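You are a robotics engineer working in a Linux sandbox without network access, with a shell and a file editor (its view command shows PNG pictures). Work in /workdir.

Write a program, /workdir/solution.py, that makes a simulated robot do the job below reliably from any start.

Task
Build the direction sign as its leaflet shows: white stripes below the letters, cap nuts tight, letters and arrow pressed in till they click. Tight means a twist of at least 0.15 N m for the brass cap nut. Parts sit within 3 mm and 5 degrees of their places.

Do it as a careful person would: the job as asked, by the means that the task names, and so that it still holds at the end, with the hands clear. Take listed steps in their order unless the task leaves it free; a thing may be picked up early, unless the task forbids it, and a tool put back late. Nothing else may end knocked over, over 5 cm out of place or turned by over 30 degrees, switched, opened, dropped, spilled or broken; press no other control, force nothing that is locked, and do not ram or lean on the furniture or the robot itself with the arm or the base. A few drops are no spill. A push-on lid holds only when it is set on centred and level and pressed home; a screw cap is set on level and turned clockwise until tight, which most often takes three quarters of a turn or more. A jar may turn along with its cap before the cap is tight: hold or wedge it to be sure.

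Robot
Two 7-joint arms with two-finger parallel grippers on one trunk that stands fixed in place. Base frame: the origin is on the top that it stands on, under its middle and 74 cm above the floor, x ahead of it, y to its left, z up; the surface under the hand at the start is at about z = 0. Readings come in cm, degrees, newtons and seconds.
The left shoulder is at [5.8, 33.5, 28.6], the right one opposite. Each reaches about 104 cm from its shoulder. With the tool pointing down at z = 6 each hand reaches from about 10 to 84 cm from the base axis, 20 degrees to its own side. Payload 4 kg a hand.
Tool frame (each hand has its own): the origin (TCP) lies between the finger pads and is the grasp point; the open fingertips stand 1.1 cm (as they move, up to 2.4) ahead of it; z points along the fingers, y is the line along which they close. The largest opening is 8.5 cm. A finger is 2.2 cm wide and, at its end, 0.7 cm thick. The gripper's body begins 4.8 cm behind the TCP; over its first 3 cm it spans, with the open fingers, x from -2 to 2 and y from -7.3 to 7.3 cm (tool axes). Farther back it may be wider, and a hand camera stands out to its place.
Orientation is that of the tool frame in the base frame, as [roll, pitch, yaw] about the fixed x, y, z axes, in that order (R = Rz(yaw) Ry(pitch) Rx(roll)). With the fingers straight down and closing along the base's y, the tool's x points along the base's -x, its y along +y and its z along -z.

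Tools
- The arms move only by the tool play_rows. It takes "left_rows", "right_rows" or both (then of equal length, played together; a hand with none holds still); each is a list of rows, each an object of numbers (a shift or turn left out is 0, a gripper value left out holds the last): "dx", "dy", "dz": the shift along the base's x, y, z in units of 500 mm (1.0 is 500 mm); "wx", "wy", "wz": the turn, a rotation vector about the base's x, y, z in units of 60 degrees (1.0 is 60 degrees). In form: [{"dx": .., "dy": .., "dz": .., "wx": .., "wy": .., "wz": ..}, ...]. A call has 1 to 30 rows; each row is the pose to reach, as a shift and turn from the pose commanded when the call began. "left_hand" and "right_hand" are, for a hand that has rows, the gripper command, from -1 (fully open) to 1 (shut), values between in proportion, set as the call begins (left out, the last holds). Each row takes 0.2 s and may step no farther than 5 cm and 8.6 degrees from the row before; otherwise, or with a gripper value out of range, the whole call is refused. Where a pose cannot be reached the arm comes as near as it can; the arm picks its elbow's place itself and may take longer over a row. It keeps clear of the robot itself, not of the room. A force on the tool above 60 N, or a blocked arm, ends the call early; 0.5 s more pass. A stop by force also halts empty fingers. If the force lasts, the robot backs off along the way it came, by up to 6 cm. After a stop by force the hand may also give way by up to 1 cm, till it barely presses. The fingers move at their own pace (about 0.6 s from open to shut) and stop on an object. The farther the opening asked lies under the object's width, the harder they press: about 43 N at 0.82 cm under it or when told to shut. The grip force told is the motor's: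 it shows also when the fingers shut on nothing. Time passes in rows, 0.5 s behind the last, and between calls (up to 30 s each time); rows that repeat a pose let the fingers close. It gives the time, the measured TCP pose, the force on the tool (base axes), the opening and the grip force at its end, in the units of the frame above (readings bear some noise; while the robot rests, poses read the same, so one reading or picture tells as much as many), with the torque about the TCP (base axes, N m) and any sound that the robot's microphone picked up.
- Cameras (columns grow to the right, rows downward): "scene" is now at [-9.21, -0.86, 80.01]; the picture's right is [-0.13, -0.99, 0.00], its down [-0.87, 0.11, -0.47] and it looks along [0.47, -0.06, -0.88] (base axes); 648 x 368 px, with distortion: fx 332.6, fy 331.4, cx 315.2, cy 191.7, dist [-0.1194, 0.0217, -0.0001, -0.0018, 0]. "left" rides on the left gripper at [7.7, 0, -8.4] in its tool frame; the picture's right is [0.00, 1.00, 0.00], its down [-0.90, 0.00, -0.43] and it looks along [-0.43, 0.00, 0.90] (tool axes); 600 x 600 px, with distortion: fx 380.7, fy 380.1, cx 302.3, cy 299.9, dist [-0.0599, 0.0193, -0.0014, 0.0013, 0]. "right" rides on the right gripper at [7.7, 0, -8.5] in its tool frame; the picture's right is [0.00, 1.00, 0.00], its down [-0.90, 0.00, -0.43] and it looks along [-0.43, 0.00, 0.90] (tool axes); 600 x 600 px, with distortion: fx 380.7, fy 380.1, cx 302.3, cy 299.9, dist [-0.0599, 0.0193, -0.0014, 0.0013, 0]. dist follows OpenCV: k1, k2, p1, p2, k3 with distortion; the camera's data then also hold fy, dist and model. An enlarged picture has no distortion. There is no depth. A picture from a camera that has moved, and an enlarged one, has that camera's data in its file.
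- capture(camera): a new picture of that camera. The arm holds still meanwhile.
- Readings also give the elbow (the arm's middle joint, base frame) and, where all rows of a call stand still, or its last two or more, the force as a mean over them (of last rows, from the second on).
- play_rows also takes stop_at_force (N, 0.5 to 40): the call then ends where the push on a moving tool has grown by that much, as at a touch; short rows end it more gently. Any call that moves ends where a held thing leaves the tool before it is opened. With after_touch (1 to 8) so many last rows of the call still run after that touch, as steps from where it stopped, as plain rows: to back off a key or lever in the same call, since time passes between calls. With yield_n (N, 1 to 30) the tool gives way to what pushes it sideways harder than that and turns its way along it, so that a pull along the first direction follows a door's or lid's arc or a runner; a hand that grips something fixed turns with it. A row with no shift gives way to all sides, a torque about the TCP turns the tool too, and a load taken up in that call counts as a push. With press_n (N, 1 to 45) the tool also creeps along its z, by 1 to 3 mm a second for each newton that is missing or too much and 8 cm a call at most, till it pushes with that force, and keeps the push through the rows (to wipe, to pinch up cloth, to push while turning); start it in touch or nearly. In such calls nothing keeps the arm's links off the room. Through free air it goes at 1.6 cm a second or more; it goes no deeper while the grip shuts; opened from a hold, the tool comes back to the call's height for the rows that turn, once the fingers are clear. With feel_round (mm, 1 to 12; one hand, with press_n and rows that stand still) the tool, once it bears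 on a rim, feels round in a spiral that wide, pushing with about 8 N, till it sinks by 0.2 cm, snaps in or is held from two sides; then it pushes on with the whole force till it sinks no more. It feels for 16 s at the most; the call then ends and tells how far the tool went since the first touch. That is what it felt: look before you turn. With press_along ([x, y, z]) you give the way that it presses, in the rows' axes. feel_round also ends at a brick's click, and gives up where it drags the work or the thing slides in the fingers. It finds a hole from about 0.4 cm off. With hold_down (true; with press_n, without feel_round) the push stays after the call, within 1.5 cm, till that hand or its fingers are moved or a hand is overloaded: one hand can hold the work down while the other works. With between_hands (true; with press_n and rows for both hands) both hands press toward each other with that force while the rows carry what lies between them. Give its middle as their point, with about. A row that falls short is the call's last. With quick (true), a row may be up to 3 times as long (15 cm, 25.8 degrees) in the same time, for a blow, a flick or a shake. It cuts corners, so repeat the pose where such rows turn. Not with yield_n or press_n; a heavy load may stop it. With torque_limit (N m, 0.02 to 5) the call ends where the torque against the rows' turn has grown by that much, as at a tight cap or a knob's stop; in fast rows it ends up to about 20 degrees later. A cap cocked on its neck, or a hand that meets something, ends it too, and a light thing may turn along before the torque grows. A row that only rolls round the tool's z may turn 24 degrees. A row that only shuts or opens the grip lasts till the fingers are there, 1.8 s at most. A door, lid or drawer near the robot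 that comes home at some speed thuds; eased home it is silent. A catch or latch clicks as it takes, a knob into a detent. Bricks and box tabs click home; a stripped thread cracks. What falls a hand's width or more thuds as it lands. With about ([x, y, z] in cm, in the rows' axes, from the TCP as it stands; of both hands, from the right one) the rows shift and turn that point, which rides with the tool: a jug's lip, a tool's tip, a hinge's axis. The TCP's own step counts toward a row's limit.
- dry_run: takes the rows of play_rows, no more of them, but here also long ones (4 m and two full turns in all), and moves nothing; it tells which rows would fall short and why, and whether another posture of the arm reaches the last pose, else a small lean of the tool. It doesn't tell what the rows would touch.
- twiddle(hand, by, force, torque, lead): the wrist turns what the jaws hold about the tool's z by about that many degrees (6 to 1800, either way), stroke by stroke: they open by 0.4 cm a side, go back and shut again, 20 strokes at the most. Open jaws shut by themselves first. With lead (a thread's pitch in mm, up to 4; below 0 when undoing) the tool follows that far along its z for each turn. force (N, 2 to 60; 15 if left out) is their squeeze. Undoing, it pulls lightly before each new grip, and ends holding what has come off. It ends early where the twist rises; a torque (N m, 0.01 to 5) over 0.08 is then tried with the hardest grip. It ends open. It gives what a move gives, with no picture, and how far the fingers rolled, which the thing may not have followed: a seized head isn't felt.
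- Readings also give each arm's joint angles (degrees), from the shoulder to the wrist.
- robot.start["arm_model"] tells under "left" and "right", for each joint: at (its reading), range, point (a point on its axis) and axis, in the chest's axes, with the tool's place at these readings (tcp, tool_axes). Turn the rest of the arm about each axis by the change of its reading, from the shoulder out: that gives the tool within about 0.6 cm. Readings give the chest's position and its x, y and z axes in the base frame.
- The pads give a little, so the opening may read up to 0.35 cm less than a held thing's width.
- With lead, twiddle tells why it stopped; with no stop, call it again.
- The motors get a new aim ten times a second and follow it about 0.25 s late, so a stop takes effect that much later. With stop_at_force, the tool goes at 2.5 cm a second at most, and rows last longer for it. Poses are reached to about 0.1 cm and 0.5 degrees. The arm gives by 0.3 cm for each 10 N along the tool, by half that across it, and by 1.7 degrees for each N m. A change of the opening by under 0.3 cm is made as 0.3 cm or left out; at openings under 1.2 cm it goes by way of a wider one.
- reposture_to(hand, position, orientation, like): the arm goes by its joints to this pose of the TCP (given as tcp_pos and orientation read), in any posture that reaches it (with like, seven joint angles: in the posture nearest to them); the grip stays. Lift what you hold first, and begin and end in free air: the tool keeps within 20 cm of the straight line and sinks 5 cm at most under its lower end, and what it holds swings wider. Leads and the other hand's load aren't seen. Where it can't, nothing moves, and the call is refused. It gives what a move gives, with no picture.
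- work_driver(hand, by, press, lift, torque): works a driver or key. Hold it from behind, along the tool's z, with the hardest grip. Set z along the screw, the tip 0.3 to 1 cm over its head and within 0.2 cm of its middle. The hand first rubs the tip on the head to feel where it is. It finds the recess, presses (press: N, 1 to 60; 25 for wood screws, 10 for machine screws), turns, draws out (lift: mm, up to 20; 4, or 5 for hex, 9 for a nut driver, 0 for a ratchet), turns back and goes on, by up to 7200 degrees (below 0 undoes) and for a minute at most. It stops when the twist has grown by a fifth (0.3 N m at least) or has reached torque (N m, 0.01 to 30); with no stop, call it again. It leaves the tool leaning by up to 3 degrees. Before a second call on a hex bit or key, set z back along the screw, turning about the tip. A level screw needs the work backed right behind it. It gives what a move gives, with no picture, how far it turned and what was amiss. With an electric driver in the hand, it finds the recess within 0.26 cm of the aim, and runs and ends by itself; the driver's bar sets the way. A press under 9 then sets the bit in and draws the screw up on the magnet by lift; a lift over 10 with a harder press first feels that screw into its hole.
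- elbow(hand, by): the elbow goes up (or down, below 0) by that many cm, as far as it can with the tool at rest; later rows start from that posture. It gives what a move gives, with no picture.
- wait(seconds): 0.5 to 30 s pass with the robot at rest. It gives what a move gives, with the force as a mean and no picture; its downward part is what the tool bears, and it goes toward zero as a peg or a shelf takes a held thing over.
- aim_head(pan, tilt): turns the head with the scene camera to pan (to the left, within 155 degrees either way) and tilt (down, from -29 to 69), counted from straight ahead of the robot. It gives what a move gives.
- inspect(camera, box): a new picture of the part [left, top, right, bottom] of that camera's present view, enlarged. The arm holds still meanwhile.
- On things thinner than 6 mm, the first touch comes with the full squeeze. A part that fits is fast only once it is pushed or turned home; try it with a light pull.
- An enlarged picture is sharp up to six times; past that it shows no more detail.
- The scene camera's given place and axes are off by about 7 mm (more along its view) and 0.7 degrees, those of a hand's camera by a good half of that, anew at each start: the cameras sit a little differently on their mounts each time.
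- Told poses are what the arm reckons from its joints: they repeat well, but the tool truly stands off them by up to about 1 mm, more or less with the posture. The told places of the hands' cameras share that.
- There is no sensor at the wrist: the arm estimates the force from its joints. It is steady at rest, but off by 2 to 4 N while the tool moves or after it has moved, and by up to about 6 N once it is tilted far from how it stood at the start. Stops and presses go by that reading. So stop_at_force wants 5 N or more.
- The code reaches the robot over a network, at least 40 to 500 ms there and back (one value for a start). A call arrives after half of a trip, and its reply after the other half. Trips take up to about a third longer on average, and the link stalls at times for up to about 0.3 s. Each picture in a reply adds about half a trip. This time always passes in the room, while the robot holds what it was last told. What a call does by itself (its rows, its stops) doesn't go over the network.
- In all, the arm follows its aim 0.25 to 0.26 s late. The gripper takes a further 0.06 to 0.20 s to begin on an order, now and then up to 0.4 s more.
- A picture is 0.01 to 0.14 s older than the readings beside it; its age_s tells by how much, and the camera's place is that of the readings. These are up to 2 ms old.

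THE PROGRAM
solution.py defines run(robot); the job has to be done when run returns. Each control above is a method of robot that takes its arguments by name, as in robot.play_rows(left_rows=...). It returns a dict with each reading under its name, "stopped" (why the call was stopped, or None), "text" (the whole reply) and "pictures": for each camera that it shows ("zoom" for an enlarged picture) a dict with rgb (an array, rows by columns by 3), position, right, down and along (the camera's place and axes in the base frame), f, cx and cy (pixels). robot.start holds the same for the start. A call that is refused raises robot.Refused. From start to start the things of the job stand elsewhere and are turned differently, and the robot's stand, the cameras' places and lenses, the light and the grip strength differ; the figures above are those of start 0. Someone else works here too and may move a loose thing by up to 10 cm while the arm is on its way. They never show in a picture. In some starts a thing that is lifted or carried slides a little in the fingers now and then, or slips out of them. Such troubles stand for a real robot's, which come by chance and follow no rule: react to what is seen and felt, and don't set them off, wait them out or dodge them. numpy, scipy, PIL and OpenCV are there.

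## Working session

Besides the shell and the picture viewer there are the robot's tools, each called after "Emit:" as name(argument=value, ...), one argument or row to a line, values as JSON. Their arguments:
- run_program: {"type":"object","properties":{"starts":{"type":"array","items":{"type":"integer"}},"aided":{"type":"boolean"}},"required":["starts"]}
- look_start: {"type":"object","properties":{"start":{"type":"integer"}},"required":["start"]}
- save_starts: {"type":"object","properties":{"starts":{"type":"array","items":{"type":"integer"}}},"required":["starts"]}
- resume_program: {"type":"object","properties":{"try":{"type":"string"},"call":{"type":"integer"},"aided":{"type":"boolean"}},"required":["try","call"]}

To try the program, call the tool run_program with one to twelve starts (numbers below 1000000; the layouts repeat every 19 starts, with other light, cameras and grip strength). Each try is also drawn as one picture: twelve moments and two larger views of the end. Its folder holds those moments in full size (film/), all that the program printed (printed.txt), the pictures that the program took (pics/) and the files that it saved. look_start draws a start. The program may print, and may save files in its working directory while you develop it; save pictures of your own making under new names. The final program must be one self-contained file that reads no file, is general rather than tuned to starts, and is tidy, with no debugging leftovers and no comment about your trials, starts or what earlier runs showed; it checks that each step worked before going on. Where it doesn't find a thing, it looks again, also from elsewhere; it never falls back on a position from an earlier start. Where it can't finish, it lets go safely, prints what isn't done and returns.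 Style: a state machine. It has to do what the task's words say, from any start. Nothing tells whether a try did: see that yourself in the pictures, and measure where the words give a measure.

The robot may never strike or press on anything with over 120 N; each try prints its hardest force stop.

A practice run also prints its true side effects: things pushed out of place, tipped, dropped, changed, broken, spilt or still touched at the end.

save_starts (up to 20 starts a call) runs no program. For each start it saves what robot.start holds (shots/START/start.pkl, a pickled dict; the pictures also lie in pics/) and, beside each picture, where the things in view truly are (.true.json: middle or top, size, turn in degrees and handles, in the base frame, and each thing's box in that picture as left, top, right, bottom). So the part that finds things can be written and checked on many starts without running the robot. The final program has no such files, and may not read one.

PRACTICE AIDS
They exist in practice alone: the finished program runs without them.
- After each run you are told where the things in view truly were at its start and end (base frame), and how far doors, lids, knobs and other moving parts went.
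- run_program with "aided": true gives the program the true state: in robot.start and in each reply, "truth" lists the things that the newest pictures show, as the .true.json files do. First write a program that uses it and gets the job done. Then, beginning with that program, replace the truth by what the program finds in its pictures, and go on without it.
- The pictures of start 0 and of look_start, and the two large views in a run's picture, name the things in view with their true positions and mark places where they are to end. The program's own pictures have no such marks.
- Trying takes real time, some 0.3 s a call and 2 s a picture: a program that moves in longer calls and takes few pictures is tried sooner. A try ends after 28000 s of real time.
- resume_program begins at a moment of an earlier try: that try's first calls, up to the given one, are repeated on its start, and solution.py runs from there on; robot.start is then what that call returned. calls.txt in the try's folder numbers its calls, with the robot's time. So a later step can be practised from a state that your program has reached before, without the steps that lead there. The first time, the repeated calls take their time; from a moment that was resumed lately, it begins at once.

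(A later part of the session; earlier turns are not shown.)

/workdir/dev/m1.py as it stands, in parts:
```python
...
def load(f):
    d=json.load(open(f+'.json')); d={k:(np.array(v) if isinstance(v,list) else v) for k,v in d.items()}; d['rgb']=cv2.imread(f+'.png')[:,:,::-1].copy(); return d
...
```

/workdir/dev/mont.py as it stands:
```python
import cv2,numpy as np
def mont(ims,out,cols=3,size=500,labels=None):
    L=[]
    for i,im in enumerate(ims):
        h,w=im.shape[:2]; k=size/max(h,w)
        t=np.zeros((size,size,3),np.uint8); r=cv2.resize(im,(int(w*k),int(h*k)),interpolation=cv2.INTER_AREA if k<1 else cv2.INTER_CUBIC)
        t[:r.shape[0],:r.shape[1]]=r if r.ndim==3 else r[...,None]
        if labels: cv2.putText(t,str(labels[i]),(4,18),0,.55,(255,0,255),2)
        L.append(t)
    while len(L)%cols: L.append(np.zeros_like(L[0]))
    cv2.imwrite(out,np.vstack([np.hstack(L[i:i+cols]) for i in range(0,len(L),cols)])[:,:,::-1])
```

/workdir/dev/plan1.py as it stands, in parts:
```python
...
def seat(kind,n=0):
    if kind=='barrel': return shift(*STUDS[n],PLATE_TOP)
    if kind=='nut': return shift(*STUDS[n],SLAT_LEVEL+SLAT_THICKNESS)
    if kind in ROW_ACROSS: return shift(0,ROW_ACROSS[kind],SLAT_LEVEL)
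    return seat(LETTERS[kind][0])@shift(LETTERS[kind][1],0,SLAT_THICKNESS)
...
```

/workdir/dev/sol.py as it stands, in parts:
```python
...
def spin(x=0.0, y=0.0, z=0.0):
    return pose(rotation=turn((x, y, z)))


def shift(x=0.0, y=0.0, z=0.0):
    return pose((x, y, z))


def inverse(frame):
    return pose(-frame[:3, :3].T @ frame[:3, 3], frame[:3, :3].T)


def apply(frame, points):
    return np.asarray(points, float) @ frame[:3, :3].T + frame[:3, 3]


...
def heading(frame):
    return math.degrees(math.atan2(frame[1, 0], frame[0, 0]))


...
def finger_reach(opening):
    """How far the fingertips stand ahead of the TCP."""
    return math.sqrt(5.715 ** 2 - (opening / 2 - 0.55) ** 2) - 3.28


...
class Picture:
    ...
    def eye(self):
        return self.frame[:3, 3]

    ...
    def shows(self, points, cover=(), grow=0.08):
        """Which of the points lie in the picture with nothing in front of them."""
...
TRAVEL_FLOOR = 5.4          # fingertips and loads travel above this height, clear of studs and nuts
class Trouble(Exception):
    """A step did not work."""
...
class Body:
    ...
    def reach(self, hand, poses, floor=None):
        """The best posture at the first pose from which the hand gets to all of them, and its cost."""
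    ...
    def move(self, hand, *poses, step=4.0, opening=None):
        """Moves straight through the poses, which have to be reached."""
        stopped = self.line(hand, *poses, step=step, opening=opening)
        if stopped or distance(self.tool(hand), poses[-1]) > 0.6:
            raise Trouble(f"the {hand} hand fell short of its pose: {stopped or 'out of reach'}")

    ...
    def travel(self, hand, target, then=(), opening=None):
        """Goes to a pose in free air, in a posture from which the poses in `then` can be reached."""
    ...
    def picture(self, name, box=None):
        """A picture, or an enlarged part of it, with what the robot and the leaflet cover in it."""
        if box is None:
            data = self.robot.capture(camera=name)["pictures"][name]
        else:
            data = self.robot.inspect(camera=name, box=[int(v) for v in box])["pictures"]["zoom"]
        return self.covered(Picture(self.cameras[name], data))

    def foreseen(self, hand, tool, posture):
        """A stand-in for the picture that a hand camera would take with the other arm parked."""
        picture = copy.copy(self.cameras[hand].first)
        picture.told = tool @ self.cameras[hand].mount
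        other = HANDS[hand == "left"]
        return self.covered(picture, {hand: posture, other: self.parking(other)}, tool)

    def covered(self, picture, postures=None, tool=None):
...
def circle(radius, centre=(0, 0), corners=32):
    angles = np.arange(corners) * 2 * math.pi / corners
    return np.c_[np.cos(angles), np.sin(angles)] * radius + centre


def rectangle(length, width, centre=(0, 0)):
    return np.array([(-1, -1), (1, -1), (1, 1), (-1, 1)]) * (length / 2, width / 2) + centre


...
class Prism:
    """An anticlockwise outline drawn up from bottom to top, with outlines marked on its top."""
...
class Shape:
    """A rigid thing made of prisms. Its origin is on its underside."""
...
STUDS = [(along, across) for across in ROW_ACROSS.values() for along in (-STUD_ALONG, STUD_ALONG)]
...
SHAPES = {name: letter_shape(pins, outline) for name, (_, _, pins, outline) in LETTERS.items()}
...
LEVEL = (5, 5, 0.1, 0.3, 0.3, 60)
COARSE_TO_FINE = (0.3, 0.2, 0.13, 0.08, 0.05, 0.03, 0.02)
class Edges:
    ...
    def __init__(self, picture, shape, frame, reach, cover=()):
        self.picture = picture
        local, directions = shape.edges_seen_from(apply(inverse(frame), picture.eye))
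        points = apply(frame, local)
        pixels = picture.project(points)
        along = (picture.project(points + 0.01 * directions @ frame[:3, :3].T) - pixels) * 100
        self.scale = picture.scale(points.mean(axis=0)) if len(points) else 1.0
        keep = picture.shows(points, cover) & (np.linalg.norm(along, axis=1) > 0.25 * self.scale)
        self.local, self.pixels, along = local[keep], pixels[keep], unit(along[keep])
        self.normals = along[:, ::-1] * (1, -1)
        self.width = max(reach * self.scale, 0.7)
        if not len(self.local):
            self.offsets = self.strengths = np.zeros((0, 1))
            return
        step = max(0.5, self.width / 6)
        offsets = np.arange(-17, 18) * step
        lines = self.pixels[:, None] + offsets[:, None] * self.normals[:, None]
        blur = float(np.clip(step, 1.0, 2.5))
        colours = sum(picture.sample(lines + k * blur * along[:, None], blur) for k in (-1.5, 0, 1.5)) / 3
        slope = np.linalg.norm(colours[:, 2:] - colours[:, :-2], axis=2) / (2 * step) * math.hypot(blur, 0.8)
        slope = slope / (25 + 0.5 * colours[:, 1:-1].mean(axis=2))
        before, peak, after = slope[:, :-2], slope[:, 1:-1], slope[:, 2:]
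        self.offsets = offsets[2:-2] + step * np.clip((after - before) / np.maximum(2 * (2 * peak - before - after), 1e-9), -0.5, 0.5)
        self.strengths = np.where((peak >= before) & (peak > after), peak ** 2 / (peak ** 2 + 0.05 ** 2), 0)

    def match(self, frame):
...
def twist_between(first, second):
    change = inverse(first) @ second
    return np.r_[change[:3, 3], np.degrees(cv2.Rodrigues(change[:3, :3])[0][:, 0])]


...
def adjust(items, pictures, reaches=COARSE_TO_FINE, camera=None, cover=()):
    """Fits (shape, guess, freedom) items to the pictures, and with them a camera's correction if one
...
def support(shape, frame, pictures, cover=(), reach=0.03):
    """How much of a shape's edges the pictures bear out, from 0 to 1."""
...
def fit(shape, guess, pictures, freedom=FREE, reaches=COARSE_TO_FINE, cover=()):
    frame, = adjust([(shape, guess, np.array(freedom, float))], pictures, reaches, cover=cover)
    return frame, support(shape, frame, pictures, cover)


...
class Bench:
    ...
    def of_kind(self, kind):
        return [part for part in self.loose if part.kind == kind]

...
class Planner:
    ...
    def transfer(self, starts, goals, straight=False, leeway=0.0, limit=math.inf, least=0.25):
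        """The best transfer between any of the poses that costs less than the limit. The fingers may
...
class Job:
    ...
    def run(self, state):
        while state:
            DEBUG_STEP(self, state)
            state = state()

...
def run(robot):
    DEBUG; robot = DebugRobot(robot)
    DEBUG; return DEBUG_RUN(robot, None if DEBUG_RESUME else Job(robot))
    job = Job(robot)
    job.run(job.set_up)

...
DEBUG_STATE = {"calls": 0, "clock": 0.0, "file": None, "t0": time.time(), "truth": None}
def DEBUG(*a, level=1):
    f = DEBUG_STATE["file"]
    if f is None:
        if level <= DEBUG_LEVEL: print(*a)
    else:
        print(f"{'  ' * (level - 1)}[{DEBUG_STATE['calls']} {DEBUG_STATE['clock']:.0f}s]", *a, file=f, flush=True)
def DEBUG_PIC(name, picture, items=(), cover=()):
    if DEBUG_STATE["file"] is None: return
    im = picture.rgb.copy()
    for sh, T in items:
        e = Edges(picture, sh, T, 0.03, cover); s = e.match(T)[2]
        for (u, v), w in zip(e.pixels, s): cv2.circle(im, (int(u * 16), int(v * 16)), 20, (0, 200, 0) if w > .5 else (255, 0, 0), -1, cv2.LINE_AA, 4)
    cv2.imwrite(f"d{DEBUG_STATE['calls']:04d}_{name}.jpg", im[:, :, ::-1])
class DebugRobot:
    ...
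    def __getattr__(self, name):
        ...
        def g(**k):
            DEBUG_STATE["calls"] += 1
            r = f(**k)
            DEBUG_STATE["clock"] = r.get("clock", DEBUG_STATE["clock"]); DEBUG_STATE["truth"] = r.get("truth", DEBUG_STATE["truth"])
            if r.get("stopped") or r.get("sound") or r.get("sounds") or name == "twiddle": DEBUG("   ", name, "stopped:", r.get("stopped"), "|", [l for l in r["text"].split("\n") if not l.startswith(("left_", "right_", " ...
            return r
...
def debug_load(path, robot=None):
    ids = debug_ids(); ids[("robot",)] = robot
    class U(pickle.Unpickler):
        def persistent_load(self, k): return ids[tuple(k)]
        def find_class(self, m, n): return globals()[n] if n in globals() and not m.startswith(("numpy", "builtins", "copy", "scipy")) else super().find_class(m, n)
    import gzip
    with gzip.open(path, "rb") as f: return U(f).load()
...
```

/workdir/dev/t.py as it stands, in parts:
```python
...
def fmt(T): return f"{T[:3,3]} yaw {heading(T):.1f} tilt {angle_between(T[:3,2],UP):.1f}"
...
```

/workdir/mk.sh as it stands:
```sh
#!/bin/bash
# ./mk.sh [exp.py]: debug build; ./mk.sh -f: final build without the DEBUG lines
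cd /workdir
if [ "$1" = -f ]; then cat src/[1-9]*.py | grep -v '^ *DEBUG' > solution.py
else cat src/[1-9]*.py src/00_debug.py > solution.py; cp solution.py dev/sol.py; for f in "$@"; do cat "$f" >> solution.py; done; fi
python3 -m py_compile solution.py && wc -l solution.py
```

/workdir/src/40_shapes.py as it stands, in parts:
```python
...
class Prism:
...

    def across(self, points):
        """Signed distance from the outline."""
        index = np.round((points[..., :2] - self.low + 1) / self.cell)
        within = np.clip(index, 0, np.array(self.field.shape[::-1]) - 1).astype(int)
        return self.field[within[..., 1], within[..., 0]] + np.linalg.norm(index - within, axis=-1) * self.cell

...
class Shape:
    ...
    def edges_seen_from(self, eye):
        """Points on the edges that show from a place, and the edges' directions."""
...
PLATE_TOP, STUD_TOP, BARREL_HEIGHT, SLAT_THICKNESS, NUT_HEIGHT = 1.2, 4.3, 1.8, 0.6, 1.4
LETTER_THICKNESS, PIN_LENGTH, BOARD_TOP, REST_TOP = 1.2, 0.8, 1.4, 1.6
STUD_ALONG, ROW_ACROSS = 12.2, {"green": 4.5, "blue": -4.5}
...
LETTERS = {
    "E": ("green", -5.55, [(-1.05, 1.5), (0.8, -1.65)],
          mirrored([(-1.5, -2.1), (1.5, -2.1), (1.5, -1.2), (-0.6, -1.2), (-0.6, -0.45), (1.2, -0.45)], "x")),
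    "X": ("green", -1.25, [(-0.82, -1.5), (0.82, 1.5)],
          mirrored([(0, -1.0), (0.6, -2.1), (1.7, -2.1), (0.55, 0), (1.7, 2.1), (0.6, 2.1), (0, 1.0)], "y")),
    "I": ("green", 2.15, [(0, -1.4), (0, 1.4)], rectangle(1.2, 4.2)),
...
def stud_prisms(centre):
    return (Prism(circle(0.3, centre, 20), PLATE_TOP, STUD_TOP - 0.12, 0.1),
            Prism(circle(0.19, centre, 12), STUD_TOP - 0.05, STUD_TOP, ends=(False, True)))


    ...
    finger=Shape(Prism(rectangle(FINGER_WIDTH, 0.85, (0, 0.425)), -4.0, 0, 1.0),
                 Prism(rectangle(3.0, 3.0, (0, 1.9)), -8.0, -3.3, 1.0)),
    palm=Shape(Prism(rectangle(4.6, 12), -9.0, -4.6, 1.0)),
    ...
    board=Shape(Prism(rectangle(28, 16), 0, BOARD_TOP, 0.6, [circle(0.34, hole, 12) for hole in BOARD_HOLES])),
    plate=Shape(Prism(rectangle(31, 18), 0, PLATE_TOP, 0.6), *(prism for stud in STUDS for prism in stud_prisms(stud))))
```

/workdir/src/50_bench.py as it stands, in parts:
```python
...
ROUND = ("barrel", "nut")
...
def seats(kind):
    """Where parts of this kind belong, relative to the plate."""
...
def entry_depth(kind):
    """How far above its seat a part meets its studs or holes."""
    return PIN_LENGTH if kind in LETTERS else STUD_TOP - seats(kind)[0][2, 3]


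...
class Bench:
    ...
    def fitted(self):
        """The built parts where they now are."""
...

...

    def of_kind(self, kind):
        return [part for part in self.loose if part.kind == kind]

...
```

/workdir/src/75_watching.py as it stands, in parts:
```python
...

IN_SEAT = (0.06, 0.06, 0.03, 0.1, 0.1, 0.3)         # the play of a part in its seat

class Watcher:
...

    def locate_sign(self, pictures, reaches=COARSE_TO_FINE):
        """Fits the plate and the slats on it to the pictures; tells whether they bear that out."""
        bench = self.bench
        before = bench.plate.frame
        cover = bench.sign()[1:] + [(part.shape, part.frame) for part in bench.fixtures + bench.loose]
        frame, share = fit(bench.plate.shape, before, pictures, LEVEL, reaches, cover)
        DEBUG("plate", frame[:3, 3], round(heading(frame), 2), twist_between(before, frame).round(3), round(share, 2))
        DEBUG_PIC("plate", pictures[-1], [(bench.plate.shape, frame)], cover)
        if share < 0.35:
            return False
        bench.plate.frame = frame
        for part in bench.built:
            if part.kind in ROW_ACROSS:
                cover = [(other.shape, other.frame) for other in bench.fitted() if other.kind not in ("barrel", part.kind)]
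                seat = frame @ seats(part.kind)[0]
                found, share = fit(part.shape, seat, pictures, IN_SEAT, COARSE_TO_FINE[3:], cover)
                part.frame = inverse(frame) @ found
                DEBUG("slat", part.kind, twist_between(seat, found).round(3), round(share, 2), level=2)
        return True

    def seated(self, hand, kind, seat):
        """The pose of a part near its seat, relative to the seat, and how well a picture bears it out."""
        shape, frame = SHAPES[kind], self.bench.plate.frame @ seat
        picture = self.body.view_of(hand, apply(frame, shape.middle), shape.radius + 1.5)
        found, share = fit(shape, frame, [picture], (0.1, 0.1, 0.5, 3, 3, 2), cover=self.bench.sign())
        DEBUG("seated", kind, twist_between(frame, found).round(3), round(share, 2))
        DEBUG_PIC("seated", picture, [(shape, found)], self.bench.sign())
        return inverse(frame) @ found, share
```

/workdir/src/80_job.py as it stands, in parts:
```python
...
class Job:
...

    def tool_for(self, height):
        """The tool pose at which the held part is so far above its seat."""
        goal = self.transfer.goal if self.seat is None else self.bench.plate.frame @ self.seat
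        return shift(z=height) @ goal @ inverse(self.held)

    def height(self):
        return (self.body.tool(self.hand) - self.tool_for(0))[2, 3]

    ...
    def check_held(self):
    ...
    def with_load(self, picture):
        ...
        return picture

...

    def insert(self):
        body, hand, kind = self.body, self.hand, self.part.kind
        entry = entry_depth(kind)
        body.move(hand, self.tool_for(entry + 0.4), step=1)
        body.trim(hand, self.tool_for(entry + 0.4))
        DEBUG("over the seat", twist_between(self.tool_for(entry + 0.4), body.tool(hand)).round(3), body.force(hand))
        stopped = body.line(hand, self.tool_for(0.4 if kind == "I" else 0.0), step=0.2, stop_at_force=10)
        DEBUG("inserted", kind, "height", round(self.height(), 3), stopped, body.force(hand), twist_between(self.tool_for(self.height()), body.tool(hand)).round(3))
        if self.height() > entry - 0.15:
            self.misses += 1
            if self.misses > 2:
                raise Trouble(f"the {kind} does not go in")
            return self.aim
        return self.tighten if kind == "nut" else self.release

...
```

View /workdir/view/a.png

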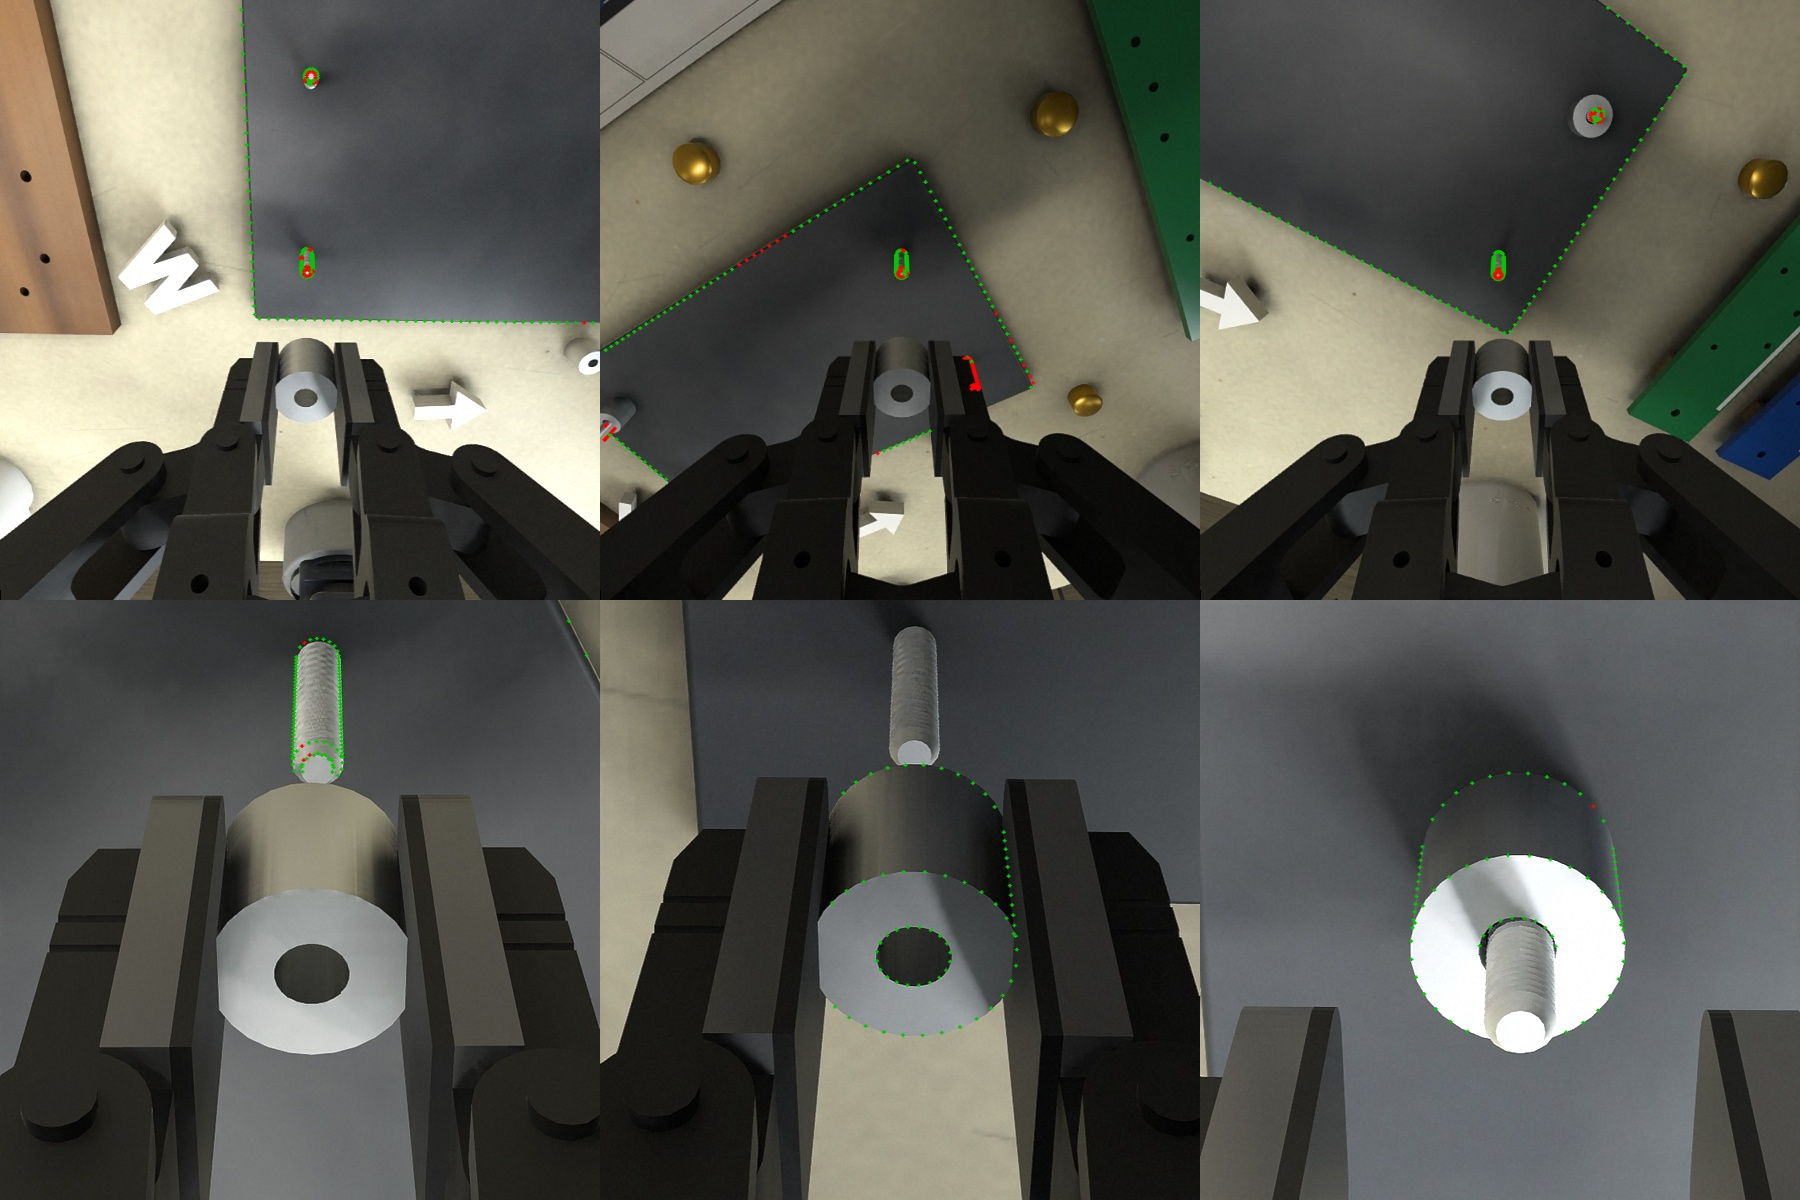

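```bash
cd /workdir && ls runs/010_start0/pics | tr '\n' ' ' | cut -c1-1600; echo; grep -n -E 'capture|inspect' runs/010_start0/calls.txt | awk '{print $1}' | cut -d: -f1 | tr '\n' ' '; echo; cat runs/010_start0/pics/064*.json | head -c 900; ls runs/010_start0/pics | wc -l
```

```text
000_left.json 000_left.png 000_right.json 000_right.png 000_scene.json 000_scene.png 004_left.json 004_left.png 006_left.json 006_left.png 009_left.json 009_left.png 011_left.json 011_left.png 016_left.json 016_left.png 019_left.json 019_left.png 024_right.json 024_right.png 029_right.json 029_right.png 032_right.json 032_right.png 036_right.json 036_right.png 040_right.json 040_right.png 042_right.json 042_right.png 046_scene.json 046_scene.png 047_zoom.json 047_zoom.png 048_zoom.json 048_zoom.png 049_zoom.json 049_zoom.png 050_zoom.json 050_zoom.png 051_zoom.json 051_zoom.png 052_zoom.json 052_zoom.png 053_zoom.json 053_zoom.png 054_zoom.json 054_zoom.png 055_zoom.json 055_zoom.png 056_zoom.json 056_zoom.png 057_zoom.json 057_zoom.png 058_zoom.json 058_zoom.png 060_scene.json 060_scene.png 061_scene.json 061_scene.png 065_zoom.json 065_zoom.png 067_zoom.json 067_zoom.png 078_right.json 078_right.png 079_zoom.json 079_zoom.png 081_zoom.json 081_zoom.png 082_right.json 082_right.png 092_zoom.json 092_zoom.png 097_zoom.json 097_zoom.png 099_zoom.json 099_zoom.png 109_right.json 109_right.png 111_zoom.json 111_zoom.png 113_zoom.json 113_zoom.png 114_right.json 114_right.png 123_zoom.json 123_zoom.png 129_zoom.json 129_zoom.png 131_zoom.json 131_zoom.png 140_left.json 140_left.png 141_zoom.json 141_zoom.png 143_zoom.json 143_zoom.png 144_left.json 144_left.png 153_zoom.json 153_zoom.png 158_zoom.json 158_zoom.png 160_zoom.json 160_zoom.png 167_left.json 167_left.png 169_zoom.json 169_zoom.png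 171_zoom.json 171_zoom.png 172_left.json 172_left.png 181_zoom.json 181_zoom.png 186_

3 5 7 9 13 15 19 23 25 28 31 33 36 37 38 39 40 41 42 43 44 45 46 47 48 49 50 53 55 64 65 67 68 76 80 82 91 92 94 95 103 108 110 118 119 121 122 130 134 136 143 144 146 147 155 160 163 170 171 173 174 182 185 188 198 
136cat: 'runs/010_start0/pics/064*.json': No such file or directory
```

```bash
cd /workdir && python3 - <<'EOF'
def sub(path, old, new, count=1):
    s=open(path).read(); assert old in s, (path, old); open(path,'w').write(s.replace(old,new,count))
sub('src/00_debug.py','''            DEBUG_STATE["clock"] = r.get''','''            with open("replies.pkl", "ab") as out:
                pickle.dump((DEBUG_STATE["calls"], name, k, {a: ({n: {x: y for x, y in p.items() if x != "rgb"} for n, p in b.items()} if a == "pictures" else b) for a, b in r.items()}), out)
            DEBUG_STATE["clock"] = r.get''')
sub('src/45_fitting.py','''        slope = slope / (25 + 0.5 * colours[:, 1:-1].mean(axis=2))
''','')
sub('src/45_fitting.py','''        self.strengths = np.where((peak >= before) & (peak > after), peak ** 2 / (peak ** 2 + 0.05 ** 2), 0)
''','''        faint = 1.25 + 0.025 * colours[:, 2:-2].mean(axis=2)
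        self.strengths = np.where((peak >= before) & (peak > after), peak ** 2 / (peak ** 2 + faint ** 2), 0)
''')
EOF
./mk.sh && cat > dev/rt.py <<'EOF'
from t import *
import sol, glob, os
class Run:
    def __init__(s,name):
        s.dir='/workdir/runs/'+name
        s.calls=[l.split() for l in open(s.dir+'/calls.txt')]
        pc=[int(c[0]) for c in s.calls if c[-1] in('capture','inspect')]
        fs=[f for f in sorted(glob.glob(s.dir+'/pics/*.png'),key=lambda f:int(os.path.basename(f).split('_')[0])) if not os.path.basename(f).startswith('000')]
        s.replies={}
        if os.path.exists(s.dir+'/replies.pkl'):
            with open(s.dir+'/replies.pkl','rb') as f:
                while True:
                    try: c,n,k,r=pickle.load(f); s.replies[c]=(n,k,r)
                    except EOFError: break
            pc=[c for c,(n,k,r) in s.replies.items() if n in('capture','inspect')]
            fs=fs[-len(pc):]
        s.files=dict(zip(pc,fs))
        s.states=sorted(int(os.path.basename(f)[1:5]) for f in glob.glob(s.dir+'/s*.pkz'))
    def job(s,call):
        c=max(x for x in s.states if x<=call)
        job,name,_=debug_load(f'{s.dir}/s{c:04d}.pkz',Replay(s,c)); job.state=name; job.call=c
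        return job
    def data(s,call):
        f=s.files[call]
        if s.replies: d=dict(next(iter(s.replies[call][2]['pictures'].values())))
        else: d=json.load(open(f[:-4]+'.json'))
        d['rgb']=cv2.imread(f)[:,:,::-1]; return d
    def reading(s,call):
        return next(s.replies[c][2] for c in range(call,0,-1) if 'clock' in s.replies.get(c,(0,0,{}))[2] and 'left_tcp_pos' in s.replies[c][2])
    def pic(s,job,call,cam=None):
        b=job.body
        if s.replies: cam=s.replies[call][1]['camera']; b.reading=s.reading(call)
        return b.covered(Picture(b.cameras[cam],s.data(call)))
class Replay:
    class Refused(Exception): pass
    def __init__(s,run,call): s.run,s.at=run,call
    def __getattr__(s,name):
        def g(**k):
            s.at+=1; n,k0,r=s.run.replies[s.at]; assert n==name,(s.at,n,name); sol.DEBUG_STATE['calls']=s.at
            if n in('capture','inspect'): r=dict(r,pictures={next(iter(r['pictures'])):s.run.data(s.at)})
            return r
        return g
EOF
cat > dev/b1.py <<'EOF'
from rt import *
R=Run('010_start0'); job=R.job(61); b=job.body
print(open(R.files[64][:-4]+'.json').read()[:600])
def P(c,h):
    p=Picture(b.cameras[h],R.data(c)); tool=p.told@inverse(b.cameras[h].mount)
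    p.cover=[(SHAPES["finger"], tool @ spin(z=side) @ shift(0, 0.9, finger_reach(1.8))) for side in (0,180)]+[(SHAPES['palm'],tool)]
    return p
for h,kind,cs,f in (('left','board',(3,5,7,9,13,15),job.bench.fixtures[0].frame),('right','green',(19,23,25,28,31,33),job.bench.of_kind('green')[0].frame)):
    ps=[Picture(b.cameras[h],R.data(c)) for c in cs]
    print(h,'was',twist_between(np.eye(4),b.cameras[h].correction))
    fr,=adjust([(SHAPES[kind],f,np.array((3,3,.15,.2,.2,5)))],ps,(0.3,0.2,0.13,0.08,0.05,0.04,0.03),b.cameras[h])
    print('   now',twist_between(np.eye(4),b.cameras[h].correction),fmt(fr),[round(support(SHAPES[kind],fr,[p]),2) for p in ps])
pl=shift(33.3,-9.1,0)@spin(z=-90.7)
for c,h in ((64,'right'),(68,'right'),(91,'right'),(95,'right'),(118,'left'),(122,'left'),(143,'left'),(147,'left')):
    f,s=fit(SHAPES['plate'],pl,[P(c,h)],LEVEL); print(c,h,f[:3,3],round(heading(f),2),twist_between(pl,f)[3:5],round(s,2))
EOF
cd dev && python3 b1.py
```

```text
2064 solution.py
{"position": [36.62, 3.15, 23.26], "right": [-0.0015, -1.0, -0.0018], "down": [-0.9026, 0.0007, 0.4303], "along": [-0.4303, 0.0022, -0.9026], "f": 380.7, "cx": 302.3, "cy": 299.9, "fy": 380.1, "dist": [-0.0599, 0.0193, -0.0014, 0.0013, 0], "model": "radial", "age_s": 0.044}
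left was [ 0.041  0.078  0.223 -0.165  0.119 -0.055]
   now [ 0.032  0.089  0.223 -0.147  0.137 -0.049] [36.286 23.991 -0.011] yaw 0.2 tilt 0.0 [0.72, 0.74, 0.71, 0.77, 0.71, 0.73]
right was [-0.082  0.019  0.675 -0.601 -0.21  -0.399]
   now [-0.098  0.005  0.714 -0.61  -0.193 -0.302] [ 37.109 -37.984   1.545] yaw -0.2 tilt 0.2 [0.73, 0.63, 0.82, 0.66, 0.68, 0.69]
64 right [33.232 -9.114 -0.113] -90.65 [ 0.198 -0.02 ] 0.74
68 right [33.219 -9.096 -0.129] -90.7 [ 0.18  -0.086] 0.8
91 right [33.222 -9.134 -0.166] -90.75 [-0.015  0.079] 0.79
95 right [33.241 -9.131 -0.169] -90.7 [0.009 0.132] 0.69
118 left [33.344 -9.181 -0.068] -90.28 [0.2   0.003] 0.61
122 left [33.302 -9.174  0.012] -90.34 [-0.179  0.108] 0.76
143 left [33.302 -9.142 -0.121] -90.31 [ 0.226 -0.059] 0.75
147 left [33.336 -9.141 -0.106] -90.31 [0.034 0.048] 0.69
```

```bash
cd /workdir/dev && cat >> b1.py <<'EOF'
print()
out=Shape(Prism(rectangle(31,18),0,1.2,0.3))
tip=Shape(Prism(circle(0.19,(0,0),16),4.29,4.3,0.05,ends=(False,True)))
foot=Shape(Prism(circle(0.3,(0,0),20),1.2,4.0,0.1,ends=(True,False)))
for h,cs in (('right',(64,68,91,95,170,174)),('left',(118,122,143,147))):
    f,s=fit(out,pl,[P(c,h) for c in cs if c<170],(1,1,1,.2,.2,2)); print(h,'outline',f[:3,3],round(heading(f),2),s)
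for h,cs,n in (('right',(64,65,67,68,76),2),('right',(91,92,94,95,103),0),('left',(118,119,121,122,130),1),('left',(143,144,146,147,155),3)):
    for nm,sh in (('tip',tip),('foot',foot)):
        use=cs if nm=='tip' else cs[:-1]
        g=pl@shift(*STUDS[n]); f,s=fit(sh,g,[P(c,h) for c in use],(.3,.3,.3,.1,.1,.1),COARSE_TO_FINE[3:]); print(h,n,nm,f[:3,3]-g[:3,3],round(s,2))
ims=[]
for c,h in ((121,'left'),(143,'left'),(76,'right'),(94,'right')):
    ims.append(R.data(c)['rgb'])
ims[0]=ims[0][:200,400:]; ims[1]=ims[1][200:350,230:380]; ims[2]=ims[2][280:480,220:420]; ims[3]=ims[3][:200,220:420]
mont(ims,'../view/a.png',4,400)
EOF
python3 b1.py | tail -11
```

```text
right outline [33.225 -9.117 -0.174] -90.74 0.8641844370635601
left outline [33.322 -9.152 -0.109] -90.35 0.8311533242588389
right 2 tip [-0.072 -0.002 -0.026] 0.43
right 2 foot [-0.031  0.008  0.136] 0.67
right 0 tip [-0.258  0.081  0.321] 0.38
right 0 foot [-0.107 -0.002  0.091] 0.71
left 1 tip [ 0.153 -0.092  0.148] 0.45
left 1 foot [ 0.171 -0.101  0.279] 0.67
left 3 tip [ 0.103 -0.1   -0.037] 0.43
left 3 foot [ 0.106 -0.083  0.032] 0.67
```

View /workdir/view/a.png

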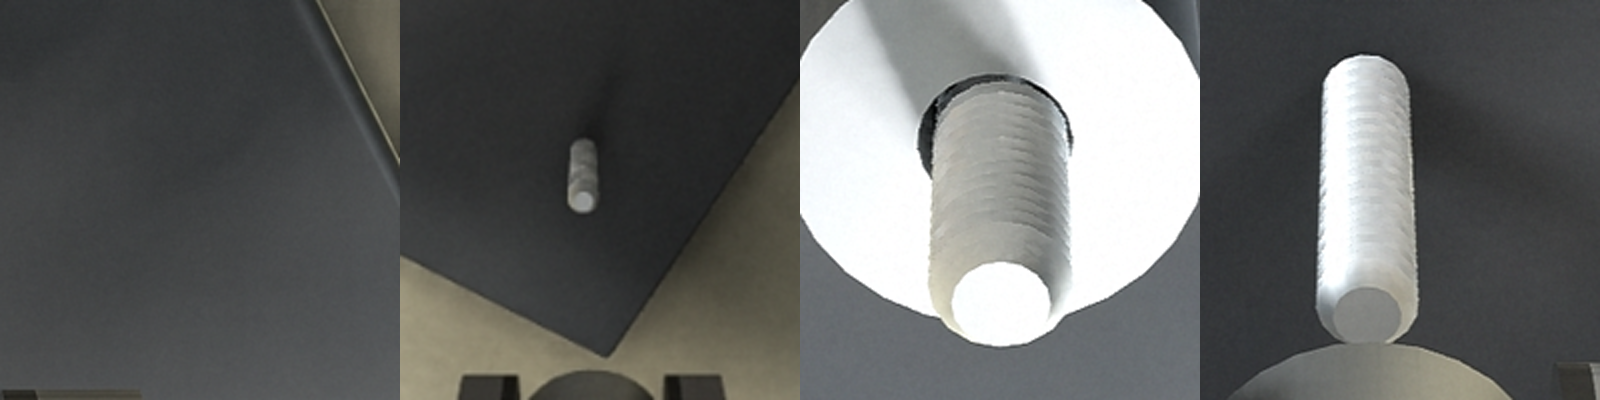

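```bash
cd /workdir && cat > dev/ed.py <<'EOF'
def sub(path, old, new, count=1):
    path='/workdir/src/'+path; s=open(path).read(); assert old in s, (path, old); open(path,'w').write(s.replace(old,new,count))
def between(path, a, b, new):
    "replace from a up to (not including) b"
    path='/workdir/src/'+path; s=open(path).read(); i=s.index(a); j=s.index(b,i+1) if b else len(s); open(path,'w').write(s[:i]+new+s[j:])
EOF
cd dev && python3 - <<'EOF'
from ed import *
sub('40_shapes.py','''    def across(self, points):''','''    def moved(self, offset):
        prism = copy.copy(self)
        prism.outline, prism.low, prism.high = (value + offset[:2] for value in (self.outline, self.low, self.high))
        prism.bottom, prism.top = self.bottom + offset[2], self.top + offset[2]
        prism.edges = self.edges + np.pad(offset, (0, 10))
        return prism

    def across(self, points):''')
sub('40_shapes.py','''    return (Prism(circle(0.3, centre, 20), PLATE_TOP, STUD_TOP - 0.12, 0.1),
            Prism(circle(0.19, centre, 12), STUD_TOP - 0.05, STUD_TOP, ends=(False, True)))''','''    return (Prism(circle(0.3, centre, 20), PLATE_TOP, STUD_TOP - 0.15, 0.1),
            Prism(circle(0.2, centre, 12), STUD_TOP - 0.05, STUD_TOP, ends=(False, True)))''')
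sub('40_shapes.py','''Prism(rectangle(31, 18), 0, PLATE_TOP, 0.6)''','''Prism(rectangle(31, 18), 0, PLATE_TOP - PLATE_ROUNDING, 0.6)''')
sub('40_shapes.py','''LETTER_THICKNESS, PIN_LENGTH, BOARD_TOP, REST_TOP = 1.2, 0.8, 1.4, 1.6''','''LETTER_THICKNESS, PIN_LENGTH, BOARD_TOP, REST_TOP, PLATE_ROUNDING = 1.2, 0.8, 1.4, 1.6, 0.12''')
sub('40_shapes.py','''                 Prism(rectangle(3.0, 3.0, (0, 1.9)), -8.0, -3.3, 1.0)),''','''                 Prism(rectangle(1.8, 0.8, (0, 1.2)), -4.0, -0.6, 1.0),
                 Prism(rectangle(3.0, 3.0, (0, 1.9)), -8.0, -3.3, 1.0),
                 Prism(rectangle(3.0, 3.2, (0, 5.0)), -8.0, -4.3, 1.0)),''')
sub('50_bench.py','''    def of_kind(self, kind):''','''    def whole_sign(self):
        """The plate and what is built on it as one shape."""
        return Shape(*self.plate.shape.prisms, *(part.shape.prisms[0].moved(part.frame[:3, 3]) for part in self.built))

    def of_kind(self, kind):''')
between('75_watching.py','    def locate_sign','    def seated','''    def locate_sign(self, pictures, reaches=COARSE_TO_FINE):
        """Fits the plate with what is built on it to the pictures; tells whether they bear that out."""
        bench = self.bench
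        cover = [(part.shape, part.frame) for part in bench.fixtures + bench.loose]
        guess = shift(*bench.plate.frame[:2, 3]) @ spin(z=heading(bench.plate.frame))
        frame, share = fit(bench.whole_sign(), guess, pictures, LEVEL, reaches, cover)
        DEBUG("plate", frame[:3, 3], round(heading(frame), 2), twist_between(bench.plate.frame, frame).round(3), round(share, 2))
        DEBUG_PIC("plate", pictures[-1], [(bench.whole_sign(), frame)], cover)
        if share > 0.35:
            bench.plate.frame = frame
        return share > 0.35

    def locate_seat(self, kind, seat, pictures):
        """The pose of a seat, from the stud or the slat that forms it."""
        goal = self.bench.plate.frame @ seat
        if kind in ROW_ACROSS:
            return goal
        name, base = ("stud", shift(*seat[:2, 3])) if kind in ROUND else (LETTERS[kind][0], seats(LETTERS[kind][0])[0])
        cover = [(part.shape, part.frame) for part in self.bench.fitted() if part.kind != name]
        guess = self.bench.plate.frame @ base
        found, share = fit(SHAPES[name], guess, pictures, IN_SEAT, COARSE_TO_FINE[3:], cover)
        DEBUG("seat", name, twist_between(guess, found).round(3), round(share, 2))
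        DEBUG_PIC("seat", pictures[-1], [(SHAPES[name], found)], cover)
        return found @ inverse(guess) @ goal

''')
sub('75_watching.py','IN_SEAT = (0.06, 0.06, 0.03, 0.1, 0.1, 0.3)','IN_SEAT = (0.06, 0.06, 0.005, 0.02, 0.02, 0.2)')
between('80_job.py','    def tool_for','    def height','''    def tool_for(self, height):
        """The tool pose at which the held part is so far above its goal."""
        return shift(z=height) @ self.transfer.goal @ inverse(self.held)

''')
between('80_job.py','    def aim','    def insert','''    def overview(self):
        """The pose near the goal from which the camera sees most of the sign past the held part."""
        body, hand, sign = self.body, self.hand, self.bench.whole_sign()
        over = self.tool_for(entry_depth(self.part.kind))
        asides = [(6, side, 4) for side in (-8, 8)] if self.part.kind in ROW_ACROSS else []
        options = []
        for x, y, z in asides + [(0, 0, 8)]:
            tool = shift(z=z) @ over @ shift(x, y)
            posture, _ = body.reach(hand, [tool, over], TRAVEL_FLOOR)
            if posture is not None:
                view = body.foreseen(hand, tool, posture)
                points = apply(self.bench.plate.frame, sign.edges_seen_from(apply(inverse(self.bench.plate.frame), view.eye))[0])
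                options.append((view.shows(points, [(self.part.shape, tool @ self.held)]).sum(), tool))
        return max(options, key=lambda option: option[0], default=(0, shift(z=3) @ over))[1]

    def aim(self):
        body, hand, kind = self.body, self.hand, self.part.kind
        body.travel(hand, self.overview(), [self.tool_for(entry_depth(kind) + 2), self.tool_for(0)])
        self.check_held()
        far = self.with_load(body.picture(hand))
        if not self.watcher.locate_sign([far], (0.6, 0.4) + COARSE_TO_FINE):
            raise Trouble("the backplate has moved")
        self.transfer.goal = self.bench.plate.frame @ self.seat
        body.move(hand, self.tool_for(entry_depth(kind) + 2))
        close = self.with_load(self.check_held())
        near = self.with_load(body.picture(hand))
        if not self.watcher.locate_sign([far, near], COARSE_TO_FINE[2:]):
            raise Trouble("the backplate has moved")
        self.transfer.goal = self.watcher.locate_seat(kind, self.seat, [near, close])
        return self.insert

''')
EOF
cd .. && echo 'DEBUG_RESUME=("010_start0",195)' > exp/r.py && ./mk.sh exp/r.py
```

```text
2099 solution.py
```

Emit:
resume_program(
  try="010_start0",
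  call=195,
  aided=true,
)

```text
start 0: the program ran to its end; ended at 425 s after 64 calls; force stops 0; side effects: way cap is still touched; picture: runs/011_start0/film.png
truly, at the start (base frame, cm): dark sign backplate middle [33.3, -9.1, 2.2], turned -91.0 degrees; green sign slat middle [37.2, -38.0, 1.9], turned 0.0 degrees; blue sign slat middle [37.2, -47.0, 1.9], turned 0.0 degrees; standoff barrel middle [21.5, -16.5, 0.9], turned -173.0 degrees; standoff barrel middle [13.1, 1.3, 0.9], turned -54.0 degrees; standoff barrel middle [47.4, -1.1, 0.9], turned 20.0 degrees; standoff barrel middle [47.1, -7.0, 0.9], turned 109.0 degrees; brass cap nut middle [48.1, -14.1, 0.7], turned -158.0 degrees; brass cap nut middle [40.3, -32.3, 0.7], turned 98.0 degrees; brass cap nut middle [30.2, -57.0, 0.7], turned -40.0 degrees; brass cap nut middle [20.5, -27.5, 0.7], turned -156.0 degrees; white letter e middle [61.9, 26.9, 1.0], turned -113.0 degrees; white letter x middle [34.1, 41.6, 1.0], turned -93.0 degrees; white letter i middle [48.7, 37.0, 0.6], turned 139.0 degrees; white letter t middle [47.3, 7.8, 0.8], turned 86.0 degrees; white letter w middle [27.6, 11.8, 0.9], turned -150.0 degrees
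truly, at the end (base frame, cm): dark sign backplate middle [33.2, -9.2, 2.2], turned -91.0 degrees; green sign slat middle [37.7, -9.3, 3.3], turned -91.0 degrees; blue sign slat middle [28.7, -9.2, 3.3], turned -91.0 degrees; brass cap nut middle [37.6, -21.5, 4.9], turned -153.0 degrees; brass cap nut middle [40.3, -32.3, 0.7], turned 98.0 degrees; brass cap nut middle [30.2, -57.0, 0.7], turned -40.0 degrees; brass cap nut middle [20.5, -27.5, 0.7], turned -156.0 degrees; white letter x middle [34.1, 41.6, 1.0], turned -93.0 degrees; white letter t middle [47.3, 7.8, 0.8], turned 86.0 degrees; white letter w middle [27.6, 11.8, 0.9], turned -150.0 degrees; white letter c middle [7.3, 10.7, 0.9], turned 121.0 degrees; white pinned arrow middle [17.4, -7.3, 1.0], turned -87.0 degrees; direction sign leaflet middle [62.2, -5.2, 13.3], turned -93.0 degrees
CRASH BUG_RESUME) > 2 else name))
    ~~~~~~~^^^^^^^^^^^^^^^^^^^^^^^^^^^^^^^^^^^^^^^^^^^^^^^^^^^^^^^^^^^^^^^^^^
  File "solution.py", line 1835, in run
    state = state()
  File "solution.py", line 1974, in insert
    raise Trouble(f"the {kind} does not go in")
<run_path>.Trouble: the nut does not go in

end at call 259 clock 424.5 cpu 10
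```

```bash
cd /workdir && cat runs/011_start0/log.txt | grep -v '^  [a-z\[]' | cut -c1-200 | head -70; head -3 runs/011_start0/calls.txt; tail -2 runs/011_start0/calls.txt; cd runs/011_start0; ls *.jpg | tr '\n' ' '
```

```text
[195 0s] == aim blue right cpu 1
[198 342s] in hand blue [-0.025 -0.075  0.001 -0.315  0.145 -0.07 ] 0.76 opening 5.8
[199 342s] plate [33.246 -9.014 -0.019] -90.84 [-0.031 -0.006  0.11  -0.03  -0.098 -0.323] 0.8
[201 344s] in hand blue [-0.023  0.012  0.071 -0.172 -0.005  0.019] 0.76 opening 5.8
[202 344s] plate [33.186 -9.032  0.107] -90.88 [ 0.019 -0.059  0.126 -0.563 -0.084 -0.034] 0.7
[202 344s] == insert blue right cpu 2
[206 349s] over the seat [ 0.012 -0.018  0.01  -0.248  0.154  0.175] [ 0.3  1.  -0.5]
[207 352s] inserted blue height 0.021 None [-0.2 -2.9 -1.5] [ 0.062 -0.029  0.001  0.253  0.254  0.074]
[207 352s] == release blue right cpu 2
[209 355s] == check blue right cpu 2
[210 355s] seated blue [ 0.071  0.057 -0.056  0.982  0.185 -0.029] 0.79
[210 355s] == choose  right cpu 2
[210 355s] plan nut [ 48.2 -14.1   0.6] left final [ 37.5 -21.3   3.8] cost 0.2 grasp 2.17 0 0.0 0.45 0.83
[210 355s] == look nut left cpu 4
[210 355s] reposture right [ 95.  43.  72. 127. -54.  52. -80.] [  0. -25.   0.  75.   0. 108. -80.]
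[215 374s] seen left ('nut', [48.2, -14.0, 0.6], 0.95)
[215 374s] plan nut [ 48.2 -14.    0.6] left final [ 37.5 -21.3   3.8] cost 0.2 grasp 2.17 0 0.0 0.45 0.83
[215 374s] == take nut left cpu 7
[217 379s] refined nut [ 48.156 -14.029   0.641] [-0.01  0.01  0.05  0.14  0.05  0.  ] [0.92 0.97]
[223 386s] gripped 2.21 42.8 [-2.2 -3.4 -0.3] [ 0.015 -0.01   0.006  0.222  0.437  0.299]
[224 388s] == aim nut left cpu 7
[226 390s] in hand nut [-0.021  0.052  0.087 -0.116 -0.266 -0.005] 0.97 opening 2.21
[227 390s] plate [33.269 -9.12   0.032] -90.41 [ 0.086  0.084 -0.075  0.522  0.06   0.471] 0.68
[229 392s] in hand nut [-0.073 -0.018  0.046 -0.02  -0.039 -0.003] 0.98 opening 2.21
[230 392s] plate [33.275 -9.12   0.017] -90.39 [ 0.001  0.006 -0.014  0.007 -0.03   0.017] 0.71
[230 392s] seat stud [ 0.043 -0.017 -0.     0.     0.001  0.002] 0.77
[230 392s] == insert nut left cpu 8
[234 398s] over the seat [-0.026 -0.017  0.01  -0.042  0.376  0.394] [-1.3  1.2 -0.6]
[235 400s]     play_rows stopped: stopped in row 6 (left hand): the force on the tool changed by as much as was asked; the commanded pose now lies on the row's line, as far along as the tool got | ["l
[235 400s] inserted nut height 0.649 stopped in row 6 (left hand): the force on the tool changed by as much as was asked; the commanded pose now lies on the row's line, as far along as the tool got [-
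[235 400s] == aim nut left cpu 8
[238 403s] in hand nut [-0.033 -0.002 -0.081 -0.232  0.651 -0.002] 0.96 opening 2.21
[239 403s] plate [33.195 -9.242  0.015] -90.63 [ 0.122 -0.08  -0.002 -0.053  0.29  -0.24 ] 0.69
[241 405s] in hand nut [-0.049  0.017 -0.079 -0.328  0.026 -0.005] 0.96 opening 2.21
[242 405s] plate [33.205 -9.213 -0.   ] -90.6 [-0.03   0.01  -0.016  0.045  0.054  0.029] 0.71
[242 405s] seat stud [-0.03 -0.   -0.    0.    0.    0.  ] 0.76
[242 405s] == insert nut left cpu 9
[246 410s] over the seat [-0.061  0.054 -0.029 -0.139 -0.247 -0.313] [ 0.2  0.6 -1.3]
[247 412s]     play_rows stopped: stopped in row 4 (left hand): the force on the tool changed by as much as was asked; the commanded pose now lies on the row's line, as far along as the tool got | ["l
[247 412s] inserted nut height 0.75 stopped in row 4 (left hand): the force on the tool changed by as much as was asked; the commanded pose now lies on the row's line, as far along as the tool got [-0
[247 412s] == aim nut left cpu 9
[250 415s] in hand nut [-0.003 -0.033  0.119  0.012  0.507 -0.   ] 0.97 opening 2.16
[251 415s] plate [33.209 -9.262  0.026] -90.64 [ 0.05   0.004  0.026 -0.112 -0.173 -0.041] 0.71
[253 417s] in hand nut [-0.028  0.054 -0.041 -0.041  0.057 -0.01 ] 0.97 opening 2.16
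[254 417s] plate [33.221 -9.233 -0.002] -90.58 [-0.03   0.011 -0.028  0.067  0.1    0.057] 0.72
[254 417s] seat stud [-0.016 -0.01  -0.     0.    -0.     0.001] 0.76
[254 417s] == insert nut left cpu 10
[258 422s] over the seat [ 0.029 -0.009  0.012  0.118  0.168 -0.181] [ 1.1 -0.7 -1.2]
[259 424s]     play_rows stopped: stopped in row 6 (left hand): the force on the tool changed by as much as was asked; the commanded pose now lies on the row's line, as far along as the tool got | ["l
[259 424s] inserted nut height 0.707 stopped in row 6 (left hand): the force on the tool changed by as much as was asked; the commanded pose now lies on the row's line, as far along as the tool got [0
[259 424s] Traceback (most recent call last):
  File "solution.py", line 2092, in DEBUG_RUN
    job.run(getattr(job, DEBUG_RESUME[2] if len(DEBUG_RESUME) > 2 else name))
    ~~~~~~~^^^^^^^^^^^^^^^^^^^^^^^^^^^^^^^^^^^^^^^^^^^^^^^^^^^^^^^^^^^^^^^^^^
  File "solution.py", line 1835, in run
    state = state()
  File "solution.py", line 1974, in insert
    raise Trouble(f"the {kind} does not go in")
<run_path>.Trouble: the nut does not go in

1 3.7 s reposture_to
2 5.3 s play_rows
3 5.6 s capture
258 422.5 s play_rows
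259 424.5 s play_rows
d0198_hand.jpg d0199_plate.jpg d0201_hand.jpg d0202_plate.jpg d0210_seated.jpg d0217_refine.jpg d0226_hand.jpg d0227_plate.jpg d0229_hand.jpg d0230_plate.jpg d0230_seat.jpg d0238_hand.jpg d0239_plate.jpg d0241_hand.jpg d0242_plate.jpg d0242_seat.jpg d0250_hand.jpg d0251_plate.jpg d0253_hand.jpg d0254_plate.jpg d0254_seat.jpg 
```

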